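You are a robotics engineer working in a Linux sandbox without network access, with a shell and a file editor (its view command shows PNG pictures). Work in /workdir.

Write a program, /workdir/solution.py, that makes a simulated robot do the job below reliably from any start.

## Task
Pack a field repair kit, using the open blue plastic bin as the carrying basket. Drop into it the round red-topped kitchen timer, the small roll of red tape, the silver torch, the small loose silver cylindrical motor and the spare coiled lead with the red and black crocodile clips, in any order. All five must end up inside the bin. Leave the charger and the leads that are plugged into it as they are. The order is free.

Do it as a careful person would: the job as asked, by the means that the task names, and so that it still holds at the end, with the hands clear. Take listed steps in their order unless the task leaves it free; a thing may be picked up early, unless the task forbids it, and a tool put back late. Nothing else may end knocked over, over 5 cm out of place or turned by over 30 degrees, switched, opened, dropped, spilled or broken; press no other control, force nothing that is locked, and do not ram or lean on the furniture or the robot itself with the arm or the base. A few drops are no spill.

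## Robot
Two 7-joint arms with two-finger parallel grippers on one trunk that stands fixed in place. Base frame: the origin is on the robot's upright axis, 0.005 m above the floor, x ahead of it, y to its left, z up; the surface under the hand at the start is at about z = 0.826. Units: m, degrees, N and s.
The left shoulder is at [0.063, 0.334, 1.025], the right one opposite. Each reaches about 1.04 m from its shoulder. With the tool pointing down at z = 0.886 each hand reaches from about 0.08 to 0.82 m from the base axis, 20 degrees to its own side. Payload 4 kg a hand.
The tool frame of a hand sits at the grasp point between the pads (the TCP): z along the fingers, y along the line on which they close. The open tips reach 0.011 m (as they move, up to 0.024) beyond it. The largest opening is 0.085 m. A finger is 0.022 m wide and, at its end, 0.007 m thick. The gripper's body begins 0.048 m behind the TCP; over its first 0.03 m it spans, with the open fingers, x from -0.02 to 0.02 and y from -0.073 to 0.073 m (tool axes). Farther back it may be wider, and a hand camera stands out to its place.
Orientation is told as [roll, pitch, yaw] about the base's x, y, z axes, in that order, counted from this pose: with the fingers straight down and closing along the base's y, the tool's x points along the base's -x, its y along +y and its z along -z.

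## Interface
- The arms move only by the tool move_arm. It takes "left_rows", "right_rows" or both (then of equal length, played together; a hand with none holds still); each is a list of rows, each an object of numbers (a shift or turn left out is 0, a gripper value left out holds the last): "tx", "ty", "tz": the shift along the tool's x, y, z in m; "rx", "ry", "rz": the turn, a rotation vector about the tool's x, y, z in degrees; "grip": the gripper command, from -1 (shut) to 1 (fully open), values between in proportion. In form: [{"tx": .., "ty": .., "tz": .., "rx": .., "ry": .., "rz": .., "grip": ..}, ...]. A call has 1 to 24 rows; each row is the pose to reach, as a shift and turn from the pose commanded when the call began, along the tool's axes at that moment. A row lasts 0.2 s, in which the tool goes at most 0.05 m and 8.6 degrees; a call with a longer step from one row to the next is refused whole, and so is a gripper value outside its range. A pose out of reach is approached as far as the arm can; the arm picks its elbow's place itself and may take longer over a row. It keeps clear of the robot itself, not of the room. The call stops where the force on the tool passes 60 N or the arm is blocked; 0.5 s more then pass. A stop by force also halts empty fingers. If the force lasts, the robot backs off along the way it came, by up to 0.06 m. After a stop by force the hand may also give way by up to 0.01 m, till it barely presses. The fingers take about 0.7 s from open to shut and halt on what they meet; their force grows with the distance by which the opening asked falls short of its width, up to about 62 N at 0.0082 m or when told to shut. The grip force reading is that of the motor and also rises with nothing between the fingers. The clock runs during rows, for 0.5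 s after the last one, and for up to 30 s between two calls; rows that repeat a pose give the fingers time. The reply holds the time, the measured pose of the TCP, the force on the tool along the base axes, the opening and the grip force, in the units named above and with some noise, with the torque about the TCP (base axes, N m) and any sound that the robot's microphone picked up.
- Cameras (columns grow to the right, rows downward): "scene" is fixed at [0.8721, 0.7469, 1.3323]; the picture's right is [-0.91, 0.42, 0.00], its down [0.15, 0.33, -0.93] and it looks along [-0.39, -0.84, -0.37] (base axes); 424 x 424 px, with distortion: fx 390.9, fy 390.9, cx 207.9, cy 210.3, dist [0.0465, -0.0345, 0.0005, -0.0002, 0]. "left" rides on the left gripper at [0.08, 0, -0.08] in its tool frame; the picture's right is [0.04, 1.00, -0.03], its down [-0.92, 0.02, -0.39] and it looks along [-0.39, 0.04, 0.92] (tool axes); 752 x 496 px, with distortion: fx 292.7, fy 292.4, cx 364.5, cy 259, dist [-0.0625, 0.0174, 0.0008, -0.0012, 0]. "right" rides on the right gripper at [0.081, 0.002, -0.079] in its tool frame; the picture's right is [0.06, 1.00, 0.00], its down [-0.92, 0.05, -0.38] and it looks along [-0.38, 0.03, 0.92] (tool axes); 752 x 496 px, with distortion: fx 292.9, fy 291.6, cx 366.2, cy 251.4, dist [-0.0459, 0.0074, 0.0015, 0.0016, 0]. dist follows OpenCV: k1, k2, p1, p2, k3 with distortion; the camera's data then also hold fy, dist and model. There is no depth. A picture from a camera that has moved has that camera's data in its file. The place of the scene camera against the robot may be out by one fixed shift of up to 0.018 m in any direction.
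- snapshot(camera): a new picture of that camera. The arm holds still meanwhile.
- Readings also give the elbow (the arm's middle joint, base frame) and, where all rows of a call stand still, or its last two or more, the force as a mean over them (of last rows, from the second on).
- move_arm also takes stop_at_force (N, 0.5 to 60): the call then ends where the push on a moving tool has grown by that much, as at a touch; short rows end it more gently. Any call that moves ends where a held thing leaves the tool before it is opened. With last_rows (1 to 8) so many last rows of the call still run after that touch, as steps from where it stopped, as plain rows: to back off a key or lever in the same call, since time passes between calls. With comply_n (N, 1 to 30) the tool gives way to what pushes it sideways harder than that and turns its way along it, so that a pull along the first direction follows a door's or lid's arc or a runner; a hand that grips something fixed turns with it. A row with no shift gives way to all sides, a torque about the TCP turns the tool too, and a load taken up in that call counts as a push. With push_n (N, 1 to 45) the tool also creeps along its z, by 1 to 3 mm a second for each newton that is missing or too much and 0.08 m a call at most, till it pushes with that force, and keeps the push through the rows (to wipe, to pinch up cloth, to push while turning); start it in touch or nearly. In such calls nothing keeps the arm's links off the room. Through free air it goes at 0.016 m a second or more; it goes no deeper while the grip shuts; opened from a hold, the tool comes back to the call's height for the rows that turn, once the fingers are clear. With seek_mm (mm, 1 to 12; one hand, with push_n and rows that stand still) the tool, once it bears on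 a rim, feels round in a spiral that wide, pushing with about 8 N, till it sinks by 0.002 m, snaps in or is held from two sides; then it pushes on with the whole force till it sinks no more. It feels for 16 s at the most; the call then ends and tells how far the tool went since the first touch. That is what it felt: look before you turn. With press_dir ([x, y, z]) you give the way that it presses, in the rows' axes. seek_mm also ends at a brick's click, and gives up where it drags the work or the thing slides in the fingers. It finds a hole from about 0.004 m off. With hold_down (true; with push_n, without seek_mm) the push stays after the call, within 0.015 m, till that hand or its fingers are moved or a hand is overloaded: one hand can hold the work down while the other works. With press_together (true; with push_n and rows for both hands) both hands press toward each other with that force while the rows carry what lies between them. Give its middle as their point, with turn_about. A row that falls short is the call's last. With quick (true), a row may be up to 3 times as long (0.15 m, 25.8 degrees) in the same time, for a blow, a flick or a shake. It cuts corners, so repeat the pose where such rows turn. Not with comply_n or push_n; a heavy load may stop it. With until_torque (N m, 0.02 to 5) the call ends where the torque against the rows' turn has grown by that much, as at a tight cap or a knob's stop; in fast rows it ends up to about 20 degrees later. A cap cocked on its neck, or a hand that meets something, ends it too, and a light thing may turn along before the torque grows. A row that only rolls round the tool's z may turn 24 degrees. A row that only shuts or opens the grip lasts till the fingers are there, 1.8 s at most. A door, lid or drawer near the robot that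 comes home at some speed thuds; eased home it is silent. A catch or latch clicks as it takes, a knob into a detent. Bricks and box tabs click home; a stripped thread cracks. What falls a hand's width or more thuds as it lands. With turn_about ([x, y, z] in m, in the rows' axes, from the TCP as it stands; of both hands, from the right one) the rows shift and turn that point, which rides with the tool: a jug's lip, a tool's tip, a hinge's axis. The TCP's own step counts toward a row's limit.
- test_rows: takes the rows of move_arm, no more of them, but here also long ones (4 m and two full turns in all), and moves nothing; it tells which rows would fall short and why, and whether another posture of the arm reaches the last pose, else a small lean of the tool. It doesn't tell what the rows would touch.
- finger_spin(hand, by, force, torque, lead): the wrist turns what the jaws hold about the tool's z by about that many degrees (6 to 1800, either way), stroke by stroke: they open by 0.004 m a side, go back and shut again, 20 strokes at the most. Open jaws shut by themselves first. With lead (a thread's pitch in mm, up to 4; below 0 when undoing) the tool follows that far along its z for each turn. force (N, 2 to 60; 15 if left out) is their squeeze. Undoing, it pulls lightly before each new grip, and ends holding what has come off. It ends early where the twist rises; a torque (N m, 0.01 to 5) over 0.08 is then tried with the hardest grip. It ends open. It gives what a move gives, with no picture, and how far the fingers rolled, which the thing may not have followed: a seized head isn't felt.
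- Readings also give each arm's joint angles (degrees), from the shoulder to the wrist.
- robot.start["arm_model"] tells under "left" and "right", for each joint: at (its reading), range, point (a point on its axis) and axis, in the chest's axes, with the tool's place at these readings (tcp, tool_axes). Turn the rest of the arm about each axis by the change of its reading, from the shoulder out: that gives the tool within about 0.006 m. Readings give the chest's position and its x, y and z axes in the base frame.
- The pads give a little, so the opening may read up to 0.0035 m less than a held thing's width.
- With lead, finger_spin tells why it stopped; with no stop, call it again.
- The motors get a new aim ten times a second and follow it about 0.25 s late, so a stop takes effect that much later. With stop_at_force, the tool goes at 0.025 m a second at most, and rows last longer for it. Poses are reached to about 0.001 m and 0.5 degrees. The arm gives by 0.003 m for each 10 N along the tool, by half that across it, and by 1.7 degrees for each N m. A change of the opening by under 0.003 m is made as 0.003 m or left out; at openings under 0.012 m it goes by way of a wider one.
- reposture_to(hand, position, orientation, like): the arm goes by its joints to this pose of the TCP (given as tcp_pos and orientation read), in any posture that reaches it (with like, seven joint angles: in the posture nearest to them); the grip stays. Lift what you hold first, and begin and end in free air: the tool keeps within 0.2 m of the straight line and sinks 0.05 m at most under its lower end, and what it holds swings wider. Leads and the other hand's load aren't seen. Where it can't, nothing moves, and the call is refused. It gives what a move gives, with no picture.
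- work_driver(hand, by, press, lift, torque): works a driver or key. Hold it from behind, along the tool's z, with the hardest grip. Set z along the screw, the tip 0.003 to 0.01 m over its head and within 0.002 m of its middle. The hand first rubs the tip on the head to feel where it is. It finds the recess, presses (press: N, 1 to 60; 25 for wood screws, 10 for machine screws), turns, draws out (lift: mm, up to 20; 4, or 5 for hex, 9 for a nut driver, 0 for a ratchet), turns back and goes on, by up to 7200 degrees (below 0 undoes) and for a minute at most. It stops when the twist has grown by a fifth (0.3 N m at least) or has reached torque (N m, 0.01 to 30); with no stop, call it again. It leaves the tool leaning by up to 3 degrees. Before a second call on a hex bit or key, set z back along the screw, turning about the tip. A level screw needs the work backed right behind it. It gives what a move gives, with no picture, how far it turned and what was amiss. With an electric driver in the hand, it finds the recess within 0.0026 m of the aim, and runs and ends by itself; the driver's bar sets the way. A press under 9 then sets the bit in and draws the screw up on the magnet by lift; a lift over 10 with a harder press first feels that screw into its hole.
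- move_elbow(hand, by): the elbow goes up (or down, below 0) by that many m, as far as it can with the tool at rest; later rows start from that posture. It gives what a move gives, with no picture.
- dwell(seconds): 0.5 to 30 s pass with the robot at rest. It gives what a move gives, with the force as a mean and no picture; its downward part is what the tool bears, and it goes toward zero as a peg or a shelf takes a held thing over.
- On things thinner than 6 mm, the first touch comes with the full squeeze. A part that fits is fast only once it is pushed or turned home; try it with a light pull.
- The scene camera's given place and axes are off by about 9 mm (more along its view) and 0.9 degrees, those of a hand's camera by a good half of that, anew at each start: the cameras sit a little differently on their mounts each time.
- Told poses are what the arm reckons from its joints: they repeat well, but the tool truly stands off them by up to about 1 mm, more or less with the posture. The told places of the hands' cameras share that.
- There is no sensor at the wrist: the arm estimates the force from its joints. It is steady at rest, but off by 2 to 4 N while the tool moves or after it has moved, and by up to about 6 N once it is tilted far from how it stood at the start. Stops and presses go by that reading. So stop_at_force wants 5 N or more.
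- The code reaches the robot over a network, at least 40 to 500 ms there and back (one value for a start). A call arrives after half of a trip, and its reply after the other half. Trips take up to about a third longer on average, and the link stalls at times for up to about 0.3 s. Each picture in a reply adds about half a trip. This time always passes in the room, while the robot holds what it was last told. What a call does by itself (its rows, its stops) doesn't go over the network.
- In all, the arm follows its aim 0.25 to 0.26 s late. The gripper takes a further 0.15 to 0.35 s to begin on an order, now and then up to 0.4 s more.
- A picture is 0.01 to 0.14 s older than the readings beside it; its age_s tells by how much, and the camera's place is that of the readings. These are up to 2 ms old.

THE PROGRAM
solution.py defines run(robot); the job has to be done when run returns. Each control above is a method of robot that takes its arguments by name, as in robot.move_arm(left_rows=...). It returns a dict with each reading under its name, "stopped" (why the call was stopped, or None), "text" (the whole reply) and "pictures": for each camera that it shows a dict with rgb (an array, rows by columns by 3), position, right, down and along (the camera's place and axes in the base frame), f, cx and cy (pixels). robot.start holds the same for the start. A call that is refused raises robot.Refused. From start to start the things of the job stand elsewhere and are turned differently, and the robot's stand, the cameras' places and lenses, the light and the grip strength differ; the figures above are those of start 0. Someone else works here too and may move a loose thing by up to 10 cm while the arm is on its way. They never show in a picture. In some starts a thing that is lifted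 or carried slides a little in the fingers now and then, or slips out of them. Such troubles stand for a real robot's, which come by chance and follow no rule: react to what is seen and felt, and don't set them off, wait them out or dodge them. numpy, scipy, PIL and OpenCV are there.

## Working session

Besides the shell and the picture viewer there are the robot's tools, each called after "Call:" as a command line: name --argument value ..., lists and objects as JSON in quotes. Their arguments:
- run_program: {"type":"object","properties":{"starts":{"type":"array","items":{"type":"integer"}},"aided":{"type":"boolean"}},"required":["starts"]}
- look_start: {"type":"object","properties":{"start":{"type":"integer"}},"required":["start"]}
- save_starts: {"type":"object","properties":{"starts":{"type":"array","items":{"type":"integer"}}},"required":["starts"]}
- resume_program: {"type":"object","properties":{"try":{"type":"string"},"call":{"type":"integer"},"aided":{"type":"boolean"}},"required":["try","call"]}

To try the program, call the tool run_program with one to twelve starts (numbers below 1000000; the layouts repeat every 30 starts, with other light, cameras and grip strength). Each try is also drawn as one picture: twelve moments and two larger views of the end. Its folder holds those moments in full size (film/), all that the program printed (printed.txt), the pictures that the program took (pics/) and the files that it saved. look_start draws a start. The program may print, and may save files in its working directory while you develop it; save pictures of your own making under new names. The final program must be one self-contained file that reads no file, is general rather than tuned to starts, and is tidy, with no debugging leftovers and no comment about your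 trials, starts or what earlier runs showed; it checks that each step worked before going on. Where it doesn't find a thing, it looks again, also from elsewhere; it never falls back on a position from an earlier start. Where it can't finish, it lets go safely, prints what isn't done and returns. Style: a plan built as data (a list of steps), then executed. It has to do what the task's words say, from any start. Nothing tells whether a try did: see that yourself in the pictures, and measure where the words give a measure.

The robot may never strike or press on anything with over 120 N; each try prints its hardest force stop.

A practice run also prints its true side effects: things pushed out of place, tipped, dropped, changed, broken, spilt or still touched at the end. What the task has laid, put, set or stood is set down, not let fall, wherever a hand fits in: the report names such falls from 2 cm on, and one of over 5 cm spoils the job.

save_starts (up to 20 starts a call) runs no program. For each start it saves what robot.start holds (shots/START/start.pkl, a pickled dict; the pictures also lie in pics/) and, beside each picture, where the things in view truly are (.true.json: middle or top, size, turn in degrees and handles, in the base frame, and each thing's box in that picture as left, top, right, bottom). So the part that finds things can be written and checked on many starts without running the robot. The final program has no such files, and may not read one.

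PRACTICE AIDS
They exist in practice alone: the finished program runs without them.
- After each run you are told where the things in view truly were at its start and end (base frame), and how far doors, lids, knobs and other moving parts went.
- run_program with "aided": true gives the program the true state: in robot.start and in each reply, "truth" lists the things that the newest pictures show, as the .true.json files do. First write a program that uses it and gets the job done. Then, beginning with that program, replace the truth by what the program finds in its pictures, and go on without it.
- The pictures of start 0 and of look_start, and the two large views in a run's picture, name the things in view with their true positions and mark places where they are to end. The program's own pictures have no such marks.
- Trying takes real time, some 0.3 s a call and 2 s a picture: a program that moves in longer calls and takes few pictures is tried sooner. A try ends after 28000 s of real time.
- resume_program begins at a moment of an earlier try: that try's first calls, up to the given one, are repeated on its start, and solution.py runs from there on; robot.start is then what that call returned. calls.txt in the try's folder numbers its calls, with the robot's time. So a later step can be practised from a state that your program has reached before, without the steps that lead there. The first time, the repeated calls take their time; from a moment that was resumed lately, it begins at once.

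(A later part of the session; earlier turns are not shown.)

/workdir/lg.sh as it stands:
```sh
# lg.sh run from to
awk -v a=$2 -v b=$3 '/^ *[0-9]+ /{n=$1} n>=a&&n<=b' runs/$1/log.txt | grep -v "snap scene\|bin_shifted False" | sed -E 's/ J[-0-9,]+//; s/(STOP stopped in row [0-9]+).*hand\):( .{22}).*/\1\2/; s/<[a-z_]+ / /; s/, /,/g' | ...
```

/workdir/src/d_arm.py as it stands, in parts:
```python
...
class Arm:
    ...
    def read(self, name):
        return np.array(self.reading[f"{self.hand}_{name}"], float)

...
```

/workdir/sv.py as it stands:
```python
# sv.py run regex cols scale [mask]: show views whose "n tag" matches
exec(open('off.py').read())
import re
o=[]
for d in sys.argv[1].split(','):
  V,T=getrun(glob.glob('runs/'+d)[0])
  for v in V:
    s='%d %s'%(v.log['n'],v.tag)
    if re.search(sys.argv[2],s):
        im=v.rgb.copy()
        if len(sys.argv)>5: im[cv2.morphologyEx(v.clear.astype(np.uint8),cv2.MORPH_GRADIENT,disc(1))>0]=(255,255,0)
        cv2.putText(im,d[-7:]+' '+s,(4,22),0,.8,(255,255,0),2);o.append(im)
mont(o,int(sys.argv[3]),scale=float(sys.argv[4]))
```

```bash
cd /workdir; for s in 36 8 15; do echo == $s; python - <<EOF
import re
L=open('runs/020_start$s/log.txt').read().split('\n')
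for i,l in enumerate(L):
    if '~ parts bin' in l:
        j=i;c=0
        while c<2:
            j-=1;c+=bool(re.match(r' *\d+ move',L[j]))
        print('\n'.join(re.sub(r' J\S+','',x).replace(', ',',')[:130] for x in L[j:i+3] if 'snap' not in x and 'False' not in x));print('--')
EOF
done
```

```text
== 36
 83 move left torch:travel<approach<pick t195 p[0.434,0.081,1.046] o0.0413 g0 F[0.6,0.1,-0.4] 
 84 move left torch:travel<approach<pick t200 p[0.434,0.08,0.951] o0.0413 g0 F[2.3,-2.6,0.7] 
        ~ parts bin [0.413,-0.105,0.925] yaw100.0 tilt0
    # still_there True 0.67 0.68 seen 0.91 bench 0.03
--
123 move left timer:travel<deliver<pack t275 p[0.447,-0.042,1.052] o0.0659 g78 F[2.2,0.1,-3.7] 
        ~ kitchen timer [0.447,-0.043,1.034] yaw-35.0 tilt0
    # INJECT slip timer 16 20
124 move left timer:travel<deliver<pack t277 p[0.394,-0.141,1.052] o0.0848 g0 F[1.4,-1.9,-1.2] 
        ~ parts bin [0.4,-0.11,0.925] yaw103.0 tilt0
        ~ kitchen timer [0.318,-0.1,0.911] yaw-86.0 tilt180
125 move left timer:travel<deliver<pack t278 p[0.393,-0.14,1.082] o0.0848 g0 F[2.2,-1.4,-1.6] 
--
== 8
 64 move left torch:travel<deliver<pack t151 p[0.323,0.114,0.914] o0.0276 g82 F[-1.9,0.0,-1.8] 
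        ~ torch [0.329,0.114,0.905] yaw-175.0 tilt1
    # INJECT slip torch 5 13
 65 move left torch:travel<deliver<pack t152 p[0.35,0.006,0.921] o0.0532 g0 F[-0.2,-1.9,0.7] 
        ~ parts bin [0.346,-0.142,0.808] yaw163.0 tilt0
        ~ torch [0.352,0.015,0.767] yaw-162.0 tilt143
 66 move left torch:travel<deliver<pack t154 p[0.35,0.008,0.952] o0.0532 g0 F[0.9,0.1,0.0] 
--
== 15
 64 move left torch:travel<deliver<pack t156 p[0.458,0.168,1.04] o0.0296 g26 F[-0.4,-0.6,-1.8] 
        ~ torch [0.457,0.167,1.033] yaw25.0 tilt0
    # INJECT slip torch 14 25
 65 move left torch:travel<deliver<pack t158 p[0.442,0.085,1.05] o0.0548 g0 F[-2.0,1.2,0.2] 
        ~ parts bin [0.42,-0.13,0.931] yaw10.0 tilt0
        ~ torch [0.471,0.086,0.882] yaw5.0 tilt174
 66 move left torch:travel<deliver<pack t159 p[0.441,0.085,1.081] o0.0544 g0 F[-1.3,0.0,2.2] 
--
```

```bash
cd /workdir; sh lg.sh 020_start36 63 96 | grep -v "snap\|strays\|find_cont\|free_hand"; python sv.py 020_start36 "^(7[0-9]|8[0-9]) " 3 0.62
```

```text
    # plan_release ([0.396,-0.027,0.908] h9 t0 l24)
 64 move left torch:travel<deliver t157 p[0.425,0.067,1.052] o0.0336 g78 F[3.1,0.6,-3.1] 
        ~ torch [0.42,0.071,1.049] yaw-19.0 tilt18
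    # INJECT slip torch 16 22
 65 move left torch:travel<deliver t159 p[0.406,0.003,1.056] o0.0584 g0 F[2.4,1.9,-2.1] 
        ~ torch [0.449,0.08,0.882] yaw2.0 tilt72
 66 move left torch:travel<deliver t160 p[0.406,0.004,1.086] o0.0584 g0 F[2.7,1.7,-0.7] 
 67 move left torch:travel<deliver t162 p[0.406,0.004,1.085] o0.0000 g63 F[2.4,1.6,-0.6] 
 68 move left torch:settle t163 p[0.406,0.004,1.085] o0.0000 g63 F[2.1,1.7,-0.7] 
 73 move left torch:travel<look_at t173 p[0.358,-0.007,1.128] o0.0851 g0 F[2.3,2.0,-0.2] 
    # find_bin ([0.396,-0.052,0.862] a8.5 0.244 0.159 0.128)
    # plan_grasp left ([0.395,0.059,0.889] h-81 t10 l0) w0.033 o0.055 c12.8 
    # plan_grasp right ([0.395,0.059,0.889] h-81 t10 l0) w0.033 o0.055 c13.7 
 75 move left torch:travel<look_at t177 p[0.36,0.046,1.082] o0.0851 g0 F[2.2,0.5,-0.9] 
    # sightings torch ([0.468,0.081] a6 s0.94 f0.64)
    # plan_grasp left ([0.452,0.073,0.901] h8 t10 l0) w0.047 o0.069 c100.5 BLOCKED
    # plan_grasp right ([0.452,0.073,0.901] h8 t10 l0) w0.047 o0.069 c100.5 BLOCKED
 77 move left torch:travel<look_at t180 p[0.405,0.106,1.074] o0.0851 g0 F[1.5,0.8,-1.3] 
    # sightings torch ([0.464,0.079] a4 s0.93 f0.66) ([0.56,0.243] a-35 s0.80 f0.31)
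    # plan_grasp left ([0.417,0.08,0.895] h4 t10 l-18) w0.029 o0.041 c28.5 
    # plan_grasp right ([0.417,0.08,0.895] h4 t10 l-18) w0.029 o0.041 c28.5 
    # plan_grasp left ([0.417,0.08,0.895] h4 t10 l-18) w0.029 o0.041 c28.5 
    # plan_grasp right ([0.417,0.08,0.895] h4 t10 l-18) w0.029 o0.041 c28.5 
 80 move left torch:travel<look_at t186 p[0.415,0.109,1.066] o0.0851 g0 F[2.3,0.4,-1.0] 
    # sightings torch ([0.463,0.079] a4 s0.94 f0.67) ([0.561,0.253] a-49 s0.80 f0.32)
    # plan_grasp left ([0.415,0.08,0.895] h4 t10 l-18) w0.029 o0.041 c28.5 
    # plan_grasp right ([0.415,0.08,0.895] h4 t10 l-18) w0.029 o0.041 c28.5 
    # plan_grasp left ([0.434,0.081,0.895] h4 t10 l-18) w0.029 o0.041 c23.5 
 82 move left torch:approach<pick t192 p[0.415,0.109,1.067] o0.0413 g0 F[2.1,0.2,-0.9] 
 83 move left torch:travel<approach t195 p[0.434,0.081,1.046] o0.0413 g0 F[0.6,0.1,-0.4] 
 84 move left torch:travel<approach t200 p[0.434,0.08,0.951] o0.0413 g0 F[2.3,-2.6,0.7] 
        ~ parts bin [0.413,-0.105,0.925] yaw100.0 tilt0
    # still_there True 0.67 0.68 seen 0.91 bench 0.03
 86 move left torch:approach<pick t203 p[0.434,0.081,0.895] o0.0413 g0 F[0.8,-0.2,2.1] 
    # still_there True 0.67 0.51 seen 0.96 bench 0.04
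 88 move left torch:pick t206 p[0.434,0.081,0.896] o0.0323 g80 F[0.8,0.1,2.5] 
 89 move left torch:pick t208 p[0.434,0.081,0.923] o0.0323 g81 F[1.5,-0.9,-2.1] 
        ~ torch [0.449,0.081,0.909] yaw1.0 tilt72
    # bin_shifted True
 92 move left torch:travel<look_at t214 p[0.389,0.018,1.136] o0.0323 g81 F[3.2,0.0,-3.5] 
        ~ torch [0.406,0.011,1.126] yaw-53.0 tilt29
 94 move left torch:travel<look_at t217 p[0.327,-0.035,1.136] o0.0323 g80 F[0.1,-0.6,-2.6] 
        ~ torch [0.336,-0.049,1.123] yaw-49.0 tilt79
    # find_bin ([0.414,-0.104,0.862] a9.4 0.244 0.159 0.128)
```

View /tmp/m.png

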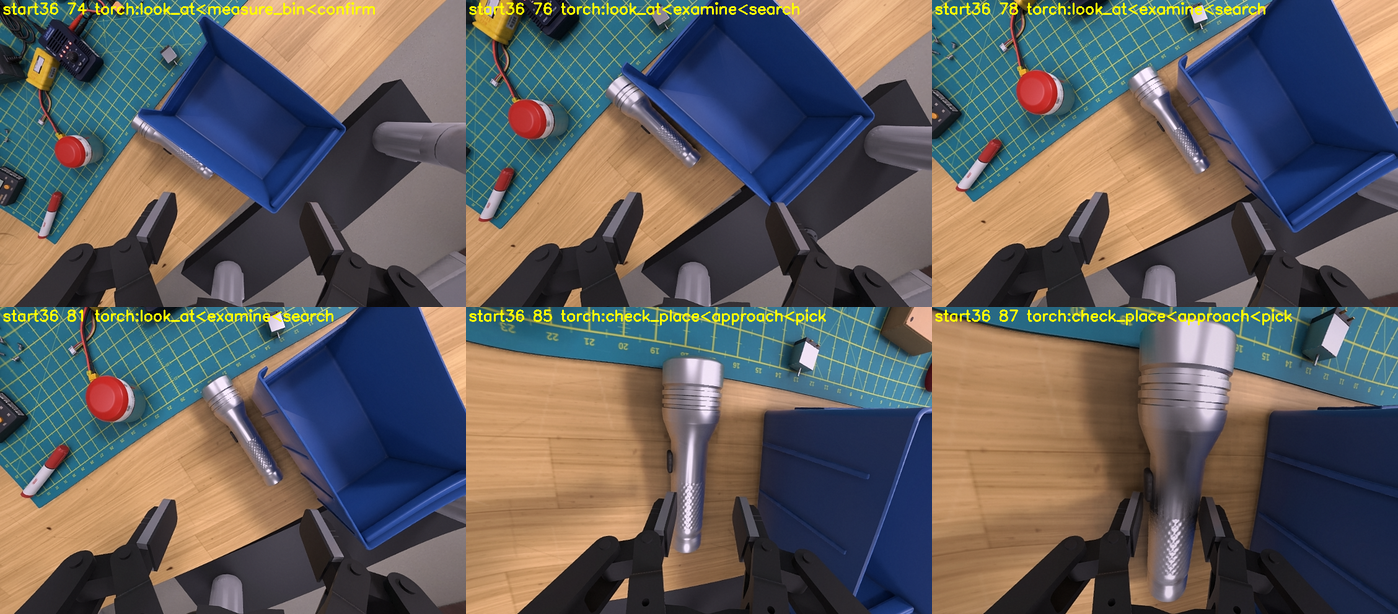

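```bash
cd /workdir; grep -n "INJECT" runs/020_start36/log.txt; sh lg.sh 020_start36 147 160 | grep -v "free_hand\|settle"; sh lg.sh 020_start36 170 175;  python sv.py 020_start36 "^(13[0-5]|15[0-9]|16[0-1]|18[0-7]) " 3 0.62
```

```text
87:    # INJECT slip torch 16 22
201:    # INJECT slip timer 16 20
243:    # INJECT slip tape 11 16
283:    # INJECT slip lead 4 19
712:    # INJECT slip motor 6 16
147 move right tape:travel<deliver t319 p[0.492,-0.235,1.036] o0.0691 g72 F[-0.4,-2.7,-1.7] 
        ~ insulating tape [0.493,-0.235,1.027] yaw9.0 tilt0
    # INJECT slip tape 11 16
148 move right tape:travel<deliver t321 p[0.408,-0.159,1.036] o0.0848 g0 F[-0.9,-2.6,-0.5] 
        ~ insulating tape [0.471,-0.391,0.87] yaw-6.0 tilt0
149 move right tape:travel<deliver t322 p[0.409,-0.16,1.066] o0.0848 g0 F[-0.9,-2.6,-0.3] 
150 move right tape:travel<deliver t325 p[0.409,-0.16,1.066] o0.0000 g60 F[-0.6,-2.2,-1.1] 
156 move right tape:travel<look_at t335 p[0.351,-0.142,1.127] o0.0848 g0 F[-0.3,-0.7,-1.0] 
157 snap right tape:look_at<measure_bin<confirm
    # find_bin ([0.401,-0.11,0.862] a12.6 0.244 0.159 0.128)
    # find_contents 2788
    # plan_grasp left ([0.831,0.017,0.886] h31 t45 l-6) w0.041 o0.053 c35.5 
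    # plan_grasp right ([0.835,0.016,0.885] h51 t35 l0) w0.039 o0.061 c2.9 
159 move right lead:travel<look_at t341 p[0.75,-0.035,1.017] o0.0848 g0 F[-2.4,-1.1,-0.1] 
160 snap right lead:look_at<examine<search
    # sightings lead ([0.825,-0.003] a51 s1.04 f0.83) ([0.821,-0.003] a52 s1.01 f0.65) ([0.767,0.067] a-92 s0.81 f0.37)
    # plan_grasp left ([0.832,0.015,0.886] h31 t45 l-6) w0.039 o0.051 c28.5 
    # plan_grasp right ([0.836,0.014,0.885] h51 t35 l0) w0.037 o0.059 c2.8 
    # plan_grasp right ([0.836,0.014,0.885] h51 t35 l0) w0.037 o0.059 c2.8 
170 move right lead:travel<deliver t363 p[0.799,0.028,0.951] o0.0376 g76 F[-0.9,1.1,-1.3] 
        ~ crocodile clip lead [0.789,0.014,0.931] yaw-97.0 tilt13
    # INJECT slip lead 4 19
171 move right lead:travel<deliver t364 p[0.722,-0.008,0.984] o0.0627 g0 F[-0.9,0.1,-0.3] 
        ~ crocodile clip lead [0.783,0.009,0.877] yaw-84.0 tilt33
172 move right lead:travel<deliver t366 p[0.723,-0.007,1.014] o0.0627 g0 F[-1.3,-0.2,-0.2] 
173 move right lead:travel<deliver t368 p[0.722,-0.007,1.013] o0.0000 g64 F[-1.4,-0.2,-0.2] 
174 move right lead:settle t369 p[0.722,-0.007,1.013] o0.0000 g65 F[-1.3,-0.3,-0.3] 
175 move right lead:free_hand<let_go t371 p[0.722,-0.007,1.013] o0.0120 g0 F[-1.3,-0.3,-0.3] 
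```

View /tmp/m.png

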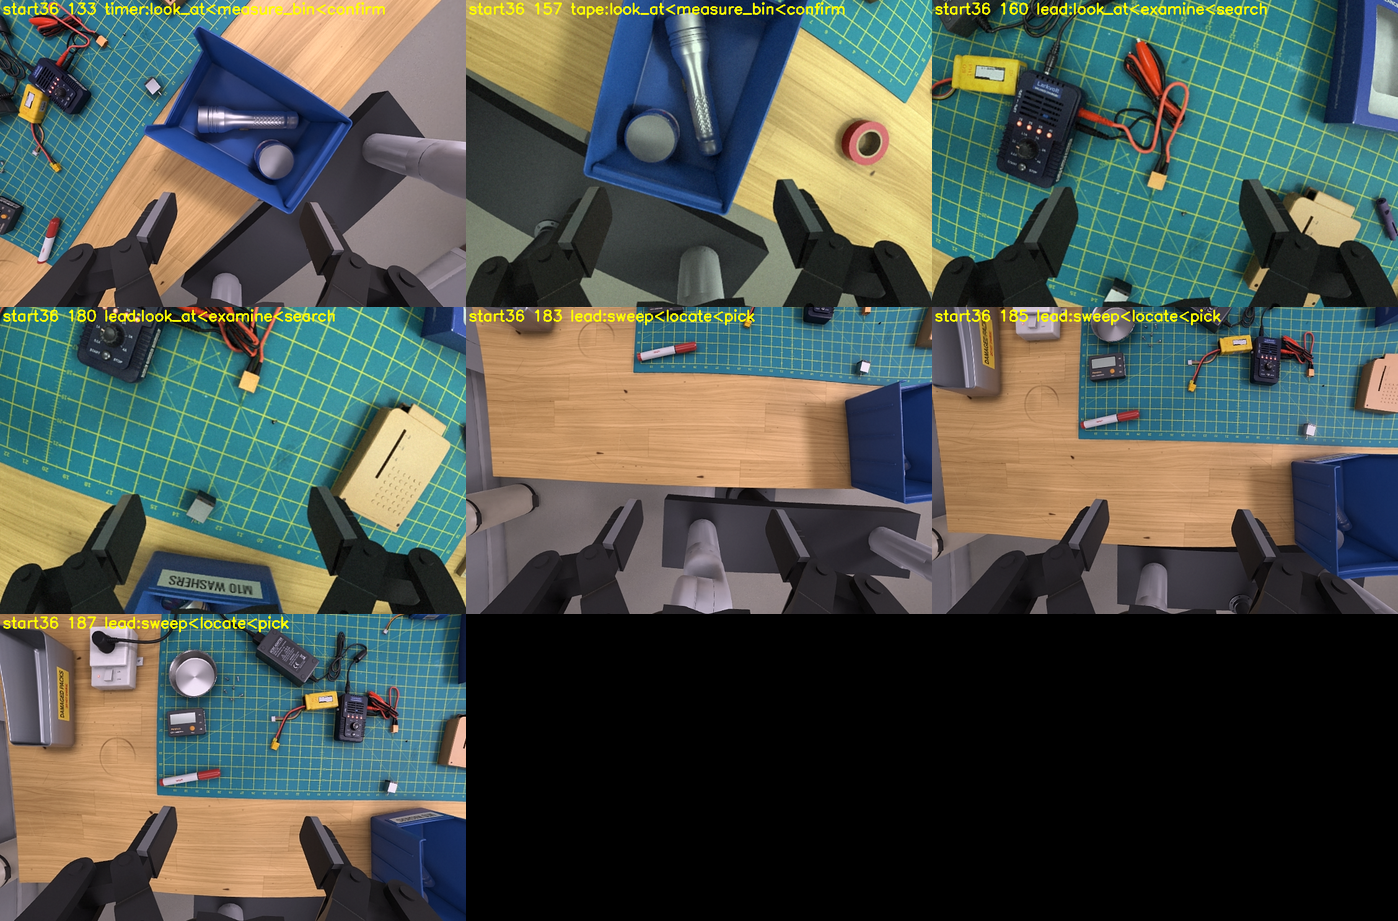

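```bash
cd /workdir && ls && ls src && wc -l src/* && cat mk.sh && cat src/a_geometry.py
```

```text
dv.py
ed.py
ev.py
explore_lib.py
fin.py
lg.sh
mk.sh
mont.py
off.py
pics
runs
shots
solution.py
src
start0
sv.py
t1.py
t10.py
t11.py
t12.py
t13.py
t14.py
t15.py
t16.py
t17.py
t18.py
t19.py
t2.py
t20.py
t21.py
t22.py
t3.py
t4.py
t5.py
t6.py
t7.py
t8.py
t9.py
tab.py
a_geometry.py
b_vision.py
c_scene.py
d_arm.py
e_plan.py
f_job.py
x_collect.py
x_log.py
y_stress.py
y_wall.py
  315 src/a_geometry.py
  474 src/b_vision.py
  102 src/c_scene.py
  144 src/d_arm.py
  181 src/e_plan.py
  377 src/f_job.py
   34 src/x_collect.py
   65 src/x_log.py
   23 src/y_stress.py
   23 src/y_wall.py
 1738 total
cd /workdir; cat src/[a-w]_*.py src/x_log.py > solution.py
"""Packs the timer, the tape, the torch, the motor and the clip lead into the blue bin.

The hands' cameras survey the bench and are calibrated on its top. Each thing is then
measured from close by, gripped, lowered into a free part of the bin and checked there.
Lengths are in metres and angles in degrees, in the robot's base frame.
"""
import itertools
from dataclasses import dataclass, field, replace
from functools import cache, cached_property

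import cv2
import numpy as np
from scipy import ndimage, optimize
from scipy.spatial.transform import Rotation

UP = np.array([0.0, 0.0, 1.0])
TOOL_DOWN = np.diag([-1.0, 1.0, -1.0])
FULL_OPENING = 0.085
CLEARANCE = 0.025           # kept over obstacles on the way
RELEASE_PLAY = 0.012        # by which the fingers open to let go
CAMERA_LEAN = 24.0          # tilt of the tool at which its camera looks about straight down


# ---------------------------------------------------------------- geometry

def wrap(angle, period=360.0):
    return (angle + period / 2) % period - period / 2


def direction(angle):
    return np.array([np.cos(np.radians(angle)), np.sin(np.radians(angle)), 0.0])


def bearing(vector):
    return float(np.degrees(np.arctan2(vector[1], vector[0])))


def about_z(angle):
    return np.column_stack([direction(angle), direction(angle + 90), UP])


def apart(a, b):
    """Distance in the plane of the bench."""
    return float(np.hypot(a[0] - b[0], a[1] - b[1]))


def at_height(point, z):
    return np.array([point[0], point[1], z])


@dataclass
class Pose:
    """A tool pose. The camera is on the side `heading`; `tilt` swings the tips that way, `lean` to its left."""
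    point: np.ndarray
    heading: float
    tilt: float = 0.0
    lean: float = 0.0

    @classmethod
    def of(cls, point, axes):
        angles = Rotation.from_matrix(axes * [1, -1, -1]).as_euler("ZXY", degrees=True)
        return cls(np.array(point, float), angles[0], -angles[2], angles[1])

    @property
    def axes(self):
        ahead, right = direction(self.heading), direction(self.heading - 90)
        tilt, lean = np.radians([self.tilt, self.lean])
        up, right = np.cos(lean) * UP + np.sin(lean) * right, np.cos(lean) * right - np.sin(lean) * UP
        return np.column_stack([np.cos(tilt) * ahead + np.sin(tilt) * up, right,
                                np.sin(tilt) * ahead - np.cos(tilt) * up])

    def moved(self, shift):
        return replace(self, point=self.point + shift)

    def at_height(self, z):
        return replace(self, point=at_height(self.point, z))

    def carry(self, points):
        return np.asarray(points) @ self.axes.T + self.point


def tip_reach(opening):
    """How far the finger tips stand beyond the TCP; they swing forward as they shut."""
    return 0.024 - 0.013 * (opening / FULL_OPENING) ** 2.4


def bar(start, end, half_x, half_thick, step):
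    """Points on a bar between two (y, z) places of the tool frame."""
    start, end = np.array(start), np.array(end)
    length = np.linalg.norm(end - start)
    along = (end - start) / length
    spans = [np.linspace(low, high, int(np.ceil((high - low) / step)) + 1)
             for low, high in ((-half_x, half_x), (0, length), (-half_thick, half_thick))]
    x, s, t = np.meshgrid(*spans, indexing="ij")
    skin = np.ones(x.shape, bool)
    skin[1:-1, 1:-1, 1:-1] = False
    yz = start + s[skin][:, None] * along + t[skin][:, None] * [-along[1], along[0]]
    return np.column_stack([x[skin], yz])


def hand_parts(opening, step=0.008):
    """The hand's outline at an opening, as named point sets in the tool frame."""
    half, tip, shut = opening / 2, tip_reach(opening), 1 - opening / FULL_OPENING
    knuckle = (0.062 - 0.007 * shut ** 2, -0.081 + 0.024 * shut)
    parts = []
    for side in ([1, 1, 1], [1, -1, 1]):
        parts += [("pad", side * bar((half + 0.0035, tip), (half + 0.0035, tip - 0.037), 0.011, 0.0035, step / 2)),
                  ("finger", side * bar((half + 0.01, tip - 0.006), (half + 0.01, tip - 0.04), 0.011, 0.003, step)),
                  ("link", side * bar((half + 0.024, tip - 0.04), knuckle, 0.0175, 0.0065, step)),
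                  ("link", side * bar((knuckle[0], knuckle[1] + 0.004), (knuckle[0], knuckle[1] - 0.006),
                                      0.0175, 0.0065, step)),
                  ("link", side * bar((half + 0.008, tip - 0.037), (0.013, -0.072), 0.02, 0.006, step))]
    turn, z = np.meshgrid(np.linspace(0, 2 * np.pi, 24, endpoint=False), np.arange(-0.09, -0.33, -1.5 * step))
    return parts + [
        ("palm", bar((0, -0.046), (0, -0.09), 0.024, 0.028, step)),
        ("wrist", np.column_stack([0.039 * np.cos(turn).ravel(), 0.039 * np.sin(turn).ravel(), z.ravel()])),
        ("box", bar((0, -0.073), (0, -0.112), 0.016, 0.017, step) + [-0.051, 0, 0]),
        ("camera", bar((0, -0.072), (0, -0.112), 0.021, 0.019, step) + [0.086, 0, 0]),
        ("camera", bar((0, -0.135), (0, -0.168), 0.018, 0.047, step) + [0.055, 0, 0])]


# ---------------------------------------------------------------- pictures

@dataclass
class Grid:
    """A square-celled patch of a level plane; rows run along x and columns along y."""
    centre: np.ndarray
    half: tuple
    cell: float

    @property
    def shape(self):
        return tuple(2 * int(round(h / self.cell)) + 1 for h in self.half)

    def place(self, row, column):
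        return np.stack([self.centre[0] + (np.asarray(row) - self.shape[0] // 2) * self.cell,
                         self.centre[1] + (np.asarray(column) - self.shape[1] // 2) * self.cell], -1)

    def index(self, points):
        return (np.asarray(points)[..., :2] - self.centre[:2]) / self.cell + np.array(self.shape) // 2

    def points(self, z):
        xy = self.place(*np.indices(self.shape))
        return np.dstack([xy, np.full(self.shape, z)])


class View:
    """One picture. `mount` is its camera's correction: a shift and a turn."""

    def __init__(self, picture, mount, hand_outline=()):
        self.rgb = np.ascontiguousarray(picture["rgb"], np.uint8)
        self.told_place = np.array(picture["position"], float)
        self.told_axes = np.column_stack([picture[k] for k in ("right", "down", "along")])
        self.lens = np.array([[picture["f"], 0, picture["cx"]],
                              [0, picture.get("fy", picture["f"]), picture["cy"]], [0, 0, 1]])
        self.dist = np.array(picture.get("dist", np.zeros(5)), float)
        self.mount = mount
        rows, columns = self.rgb.shape[:2]
        corners = np.array([[0, 0], [columns, 0], [0, rows], [columns, rows]])
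        self.widest = 1.1 * (self.undistort(corners) ** 2).sum(1).max()
        self.hand_outline = hand_outline
        self.mask_hand()

    def mask_hand(self):
        self.clear = ~self.silhouette(self.hand_outline, grow=10 if self.mount.any() else 30)

    @cached_property
    def colours(self):
        return colour_maps(self)

    @property
    def place(self):
        return self.told_place + self.told_axes @ self.mount[:3]

    @property
    def axes(self):
        return self.told_axes @ cv2.Rodrigues(self.mount[3:])[0]

    def undistort(self, pixels):
        pixels = np.asarray(pixels, float).reshape(-1, 1, 2)
        stop = (cv2.TERM_CRITERIA_COUNT, 30, 0)
        return cv2.undistortPointsIter(pixels, self.lens, self.dist, None, None, stop).reshape(-1, 2)

    def project(self, points):
        """Pixels of points; those outside the lens's field come out far off the picture."""
        local = (np.asarray(points) - self.place) @ self.axes
        depth = np.maximum(local[..., 2], 1e-4)
        x, y = local[..., 0] / depth, local[..., 1] / depth
        k1, k2, p1, p2, k3 = self.dist
        r2 = x * x + y * y
        gain = 1 + r2 * (k1 + r2 * (k2 + r2 * k3))
        u = self.lens[0, 0] * (x * gain + 2 * p1 * x * y + p2 * (r2 + 2 * x * x)) + self.lens[0, 2]
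        v = self.lens[1, 1] * (y * gain + 2 * p2 * x * y + p1 * (r2 + 2 * y * y)) + self.lens[1, 2]
        return np.where((r2 < self.widest)[..., None], np.stack([u, v], -1), -1e4)

    def rays(self, pixels):
        flat = self.undistort(pixels)
        return np.column_stack([flat, np.ones(len(flat))]) @ self.axes.T

    def on_plane(self, pixels, z):
        rays = self.rays(pixels)
        return self.place + rays * ((z - self.place[2]) / rays[:, 2:])

    def slide(self, point, z):
        """Where the line of sight through a point has the height z."""
        return self.place + (point - self.place) * (z - self.place[2]) / (point[2] - self.place[2])

    def silhouette(self, bodies, grow=0):
        """The pixels that some convex point sets cover."""
        mask = np.zeros(self.rgb.shape[:2], np.uint8)
        for body in bodies:
            pixels = self.project(body)
            pixels = pixels[pixels[:, 0] > -1e3]
            if len(pixels) > 2:
                hull = cv2.convexHull(np.round(pixels).astype(np.int32))
                cv2.fillConvexPoly(mask, hull, 1)
                if grow:
                    cv2.polylines(mask, [hull], True, 1, 2 * grow)
        return mask > 0

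    def sample(self, image, points):
        """Values of a picture-sized array at some points in the room, 0 outside the picture."""
        pixels = self.project(points)
        return ndimage.map_coordinates(image, [pixels[..., 1], pixels[..., 0]], np.float32, order=1)

    def top(self, grid, z):
        """The picture laid onto a level plane, and the cells that it shows."""
        pixels = self.project(grid.points(z)).astype(np.float32)
        return (cv2.remap(self.rgb, pixels, None, cv2.INTER_LINEAR, borderMode=cv2.BORDER_REPLICATE),
                cv2.remap(self.clear.view(np.uint8), pixels, None, cv2.INTER_NEAREST) > 0)


# ---------------------------------------------------------------- bench height and camera mounts

def rough_bench_height(views, heights):
    """The height at which the pictures, laid onto a level plane, agree best."""
    grid = Grid(np.array([0.65, 0.0]), (0.3, 0.5), 0.004)

    def agreement(z):
        layers = []
        for view in views:
            rgb, seen = view.top(grid, z)
            light = np.log(rgb.astype(np.float32) + 10)
            layers.append((cv2.GaussianBlur(light, (0, 0), 1.2) - cv2.GaussianBlur(light, (0, 0), 4),
                           ndimage.binary_erosion(seen, iterations=5)))
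        total = weight = 0.0
        for (a, seen_a), (b, seen_b) in itertools.combinations(layers, 2):
            both = seen_a & seen_b
            a, b = np.tanh(a[both] / 0.08), np.tanh(b[both] / 0.08)
            total += (a * b).sum()
            weight += np.sqrt((a * a).sum() * (b * b).sum())
        return total / (weight + 100)

    return float(max(heights, key=agreement))


def matched_pixels(views, z, search, widest_turn):
    """Patches of the mat found again in other views: (view, pixels, other view, pixels there)."""
    grid, radius = Grid(np.array([0.72, 0.0]), (0.33, 0.6), 0.001), 18
    layers = []
    for view in views:
        rgb, seen = view.top(grid, z)
        light = np.log(rgb[..., 0].astype(np.float32) + rgb[..., 1] + 20)
        detail = cv2.GaussianBlur(light, (0, 0), 1.2) - cv2.GaussianBlur(light, (0, 0), 5)
        span = 2 * (radius + search) + 3
        whole = cv2.erode(seen.view(np.uint8), np.ones((span, span), np.uint8), borderValue=0) > 0
        on_mat = cv2.blur(is_mat(cv2.medianBlur(rgb, 11)).astype(np.float32), (2 * radius + 5,) * 2) > 0.97
        layers.append((detail, whole & on_mat))
    matches = []
    for i, j in itertools.combinations(range(len(views)), 2):
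        if np.degrees(Rotation.from_matrix(views[i].axes.T @ views[j].axes).magnitude()) > widest_turn:
            continue
        cells = np.argwhere((layers[i][1] & layers[j][1])[::24, ::24]) * 24
        pairs = []
        for row, column in cells:
            patch, area = (layers[k][0][row - r:row + r + 1, column - r:column + r + 1]
                           for k, r in ((i, radius), (j, radius + search)))
            score = cv2.matchTemplate(area, patch, cv2.TM_CCOEFF_NORMED)
            r, c = np.unravel_index(score.argmax(), score.shape)
            if score[r, c] > 0.7 and 0 < min(r, c) and max(r, c) < 2 * search:
                pairs.append((row, column, row + r - search + peak_offset(score[r - 1:r + 2, c]),
                              column + c - search + peak_offset(score[r, c - 1:c + 2])))
        if len(pairs) >= 5:
            pairs = np.array(pairs)
            a, b = (np.column_stack([grid.place(*part.T), np.full(len(pairs), z)])
                    for part in (pairs[:, :2], pairs[:, 2:]))
            matches.append((views[i], views[i].project(a), views[j], views[j].project(b)))
    return matches


def peak_offset(three):
    return 0.5 * (three[0] - three[2]) / min(three[0] - 2 * three[1] + three[2], -1e-9)


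def calibrate(views, mount, z):
    """Corrects a camera's mount in place so that its views agree on the mat; gives the mat's height and the misfit."""
    spread = np.array([0.004, 0.004, 0.008, 0.008, 0.008, 0.008])
    misfit = np.inf
    for search, widest_turn in ((11, 40), (9, 75), (6, 180), (3, 180)):
        matches = matched_pixels(views, z, search, widest_turn)
        if not matches:
            break

        def errors(x):
            mount[:] = x[1:] * spread
            gaps = [(a.on_plane(pa, x[0] / 100) - b.on_plane(pb, x[0] / 100))[:, :2].ravel() / 0.0005
                    for a, pa, b, pb in matches]
            return np.concatenate(gaps + [2 * x[1:]])

        fit = optimize.least_squares(errors, np.r_[100 * z, mount / spread], loss="soft_l1", max_nfev=25)
        misfit = 0.0005 * float(np.median(np.abs(errors(fit.x))))
        z = fit.x[0] / 100
    return z, misfit
```

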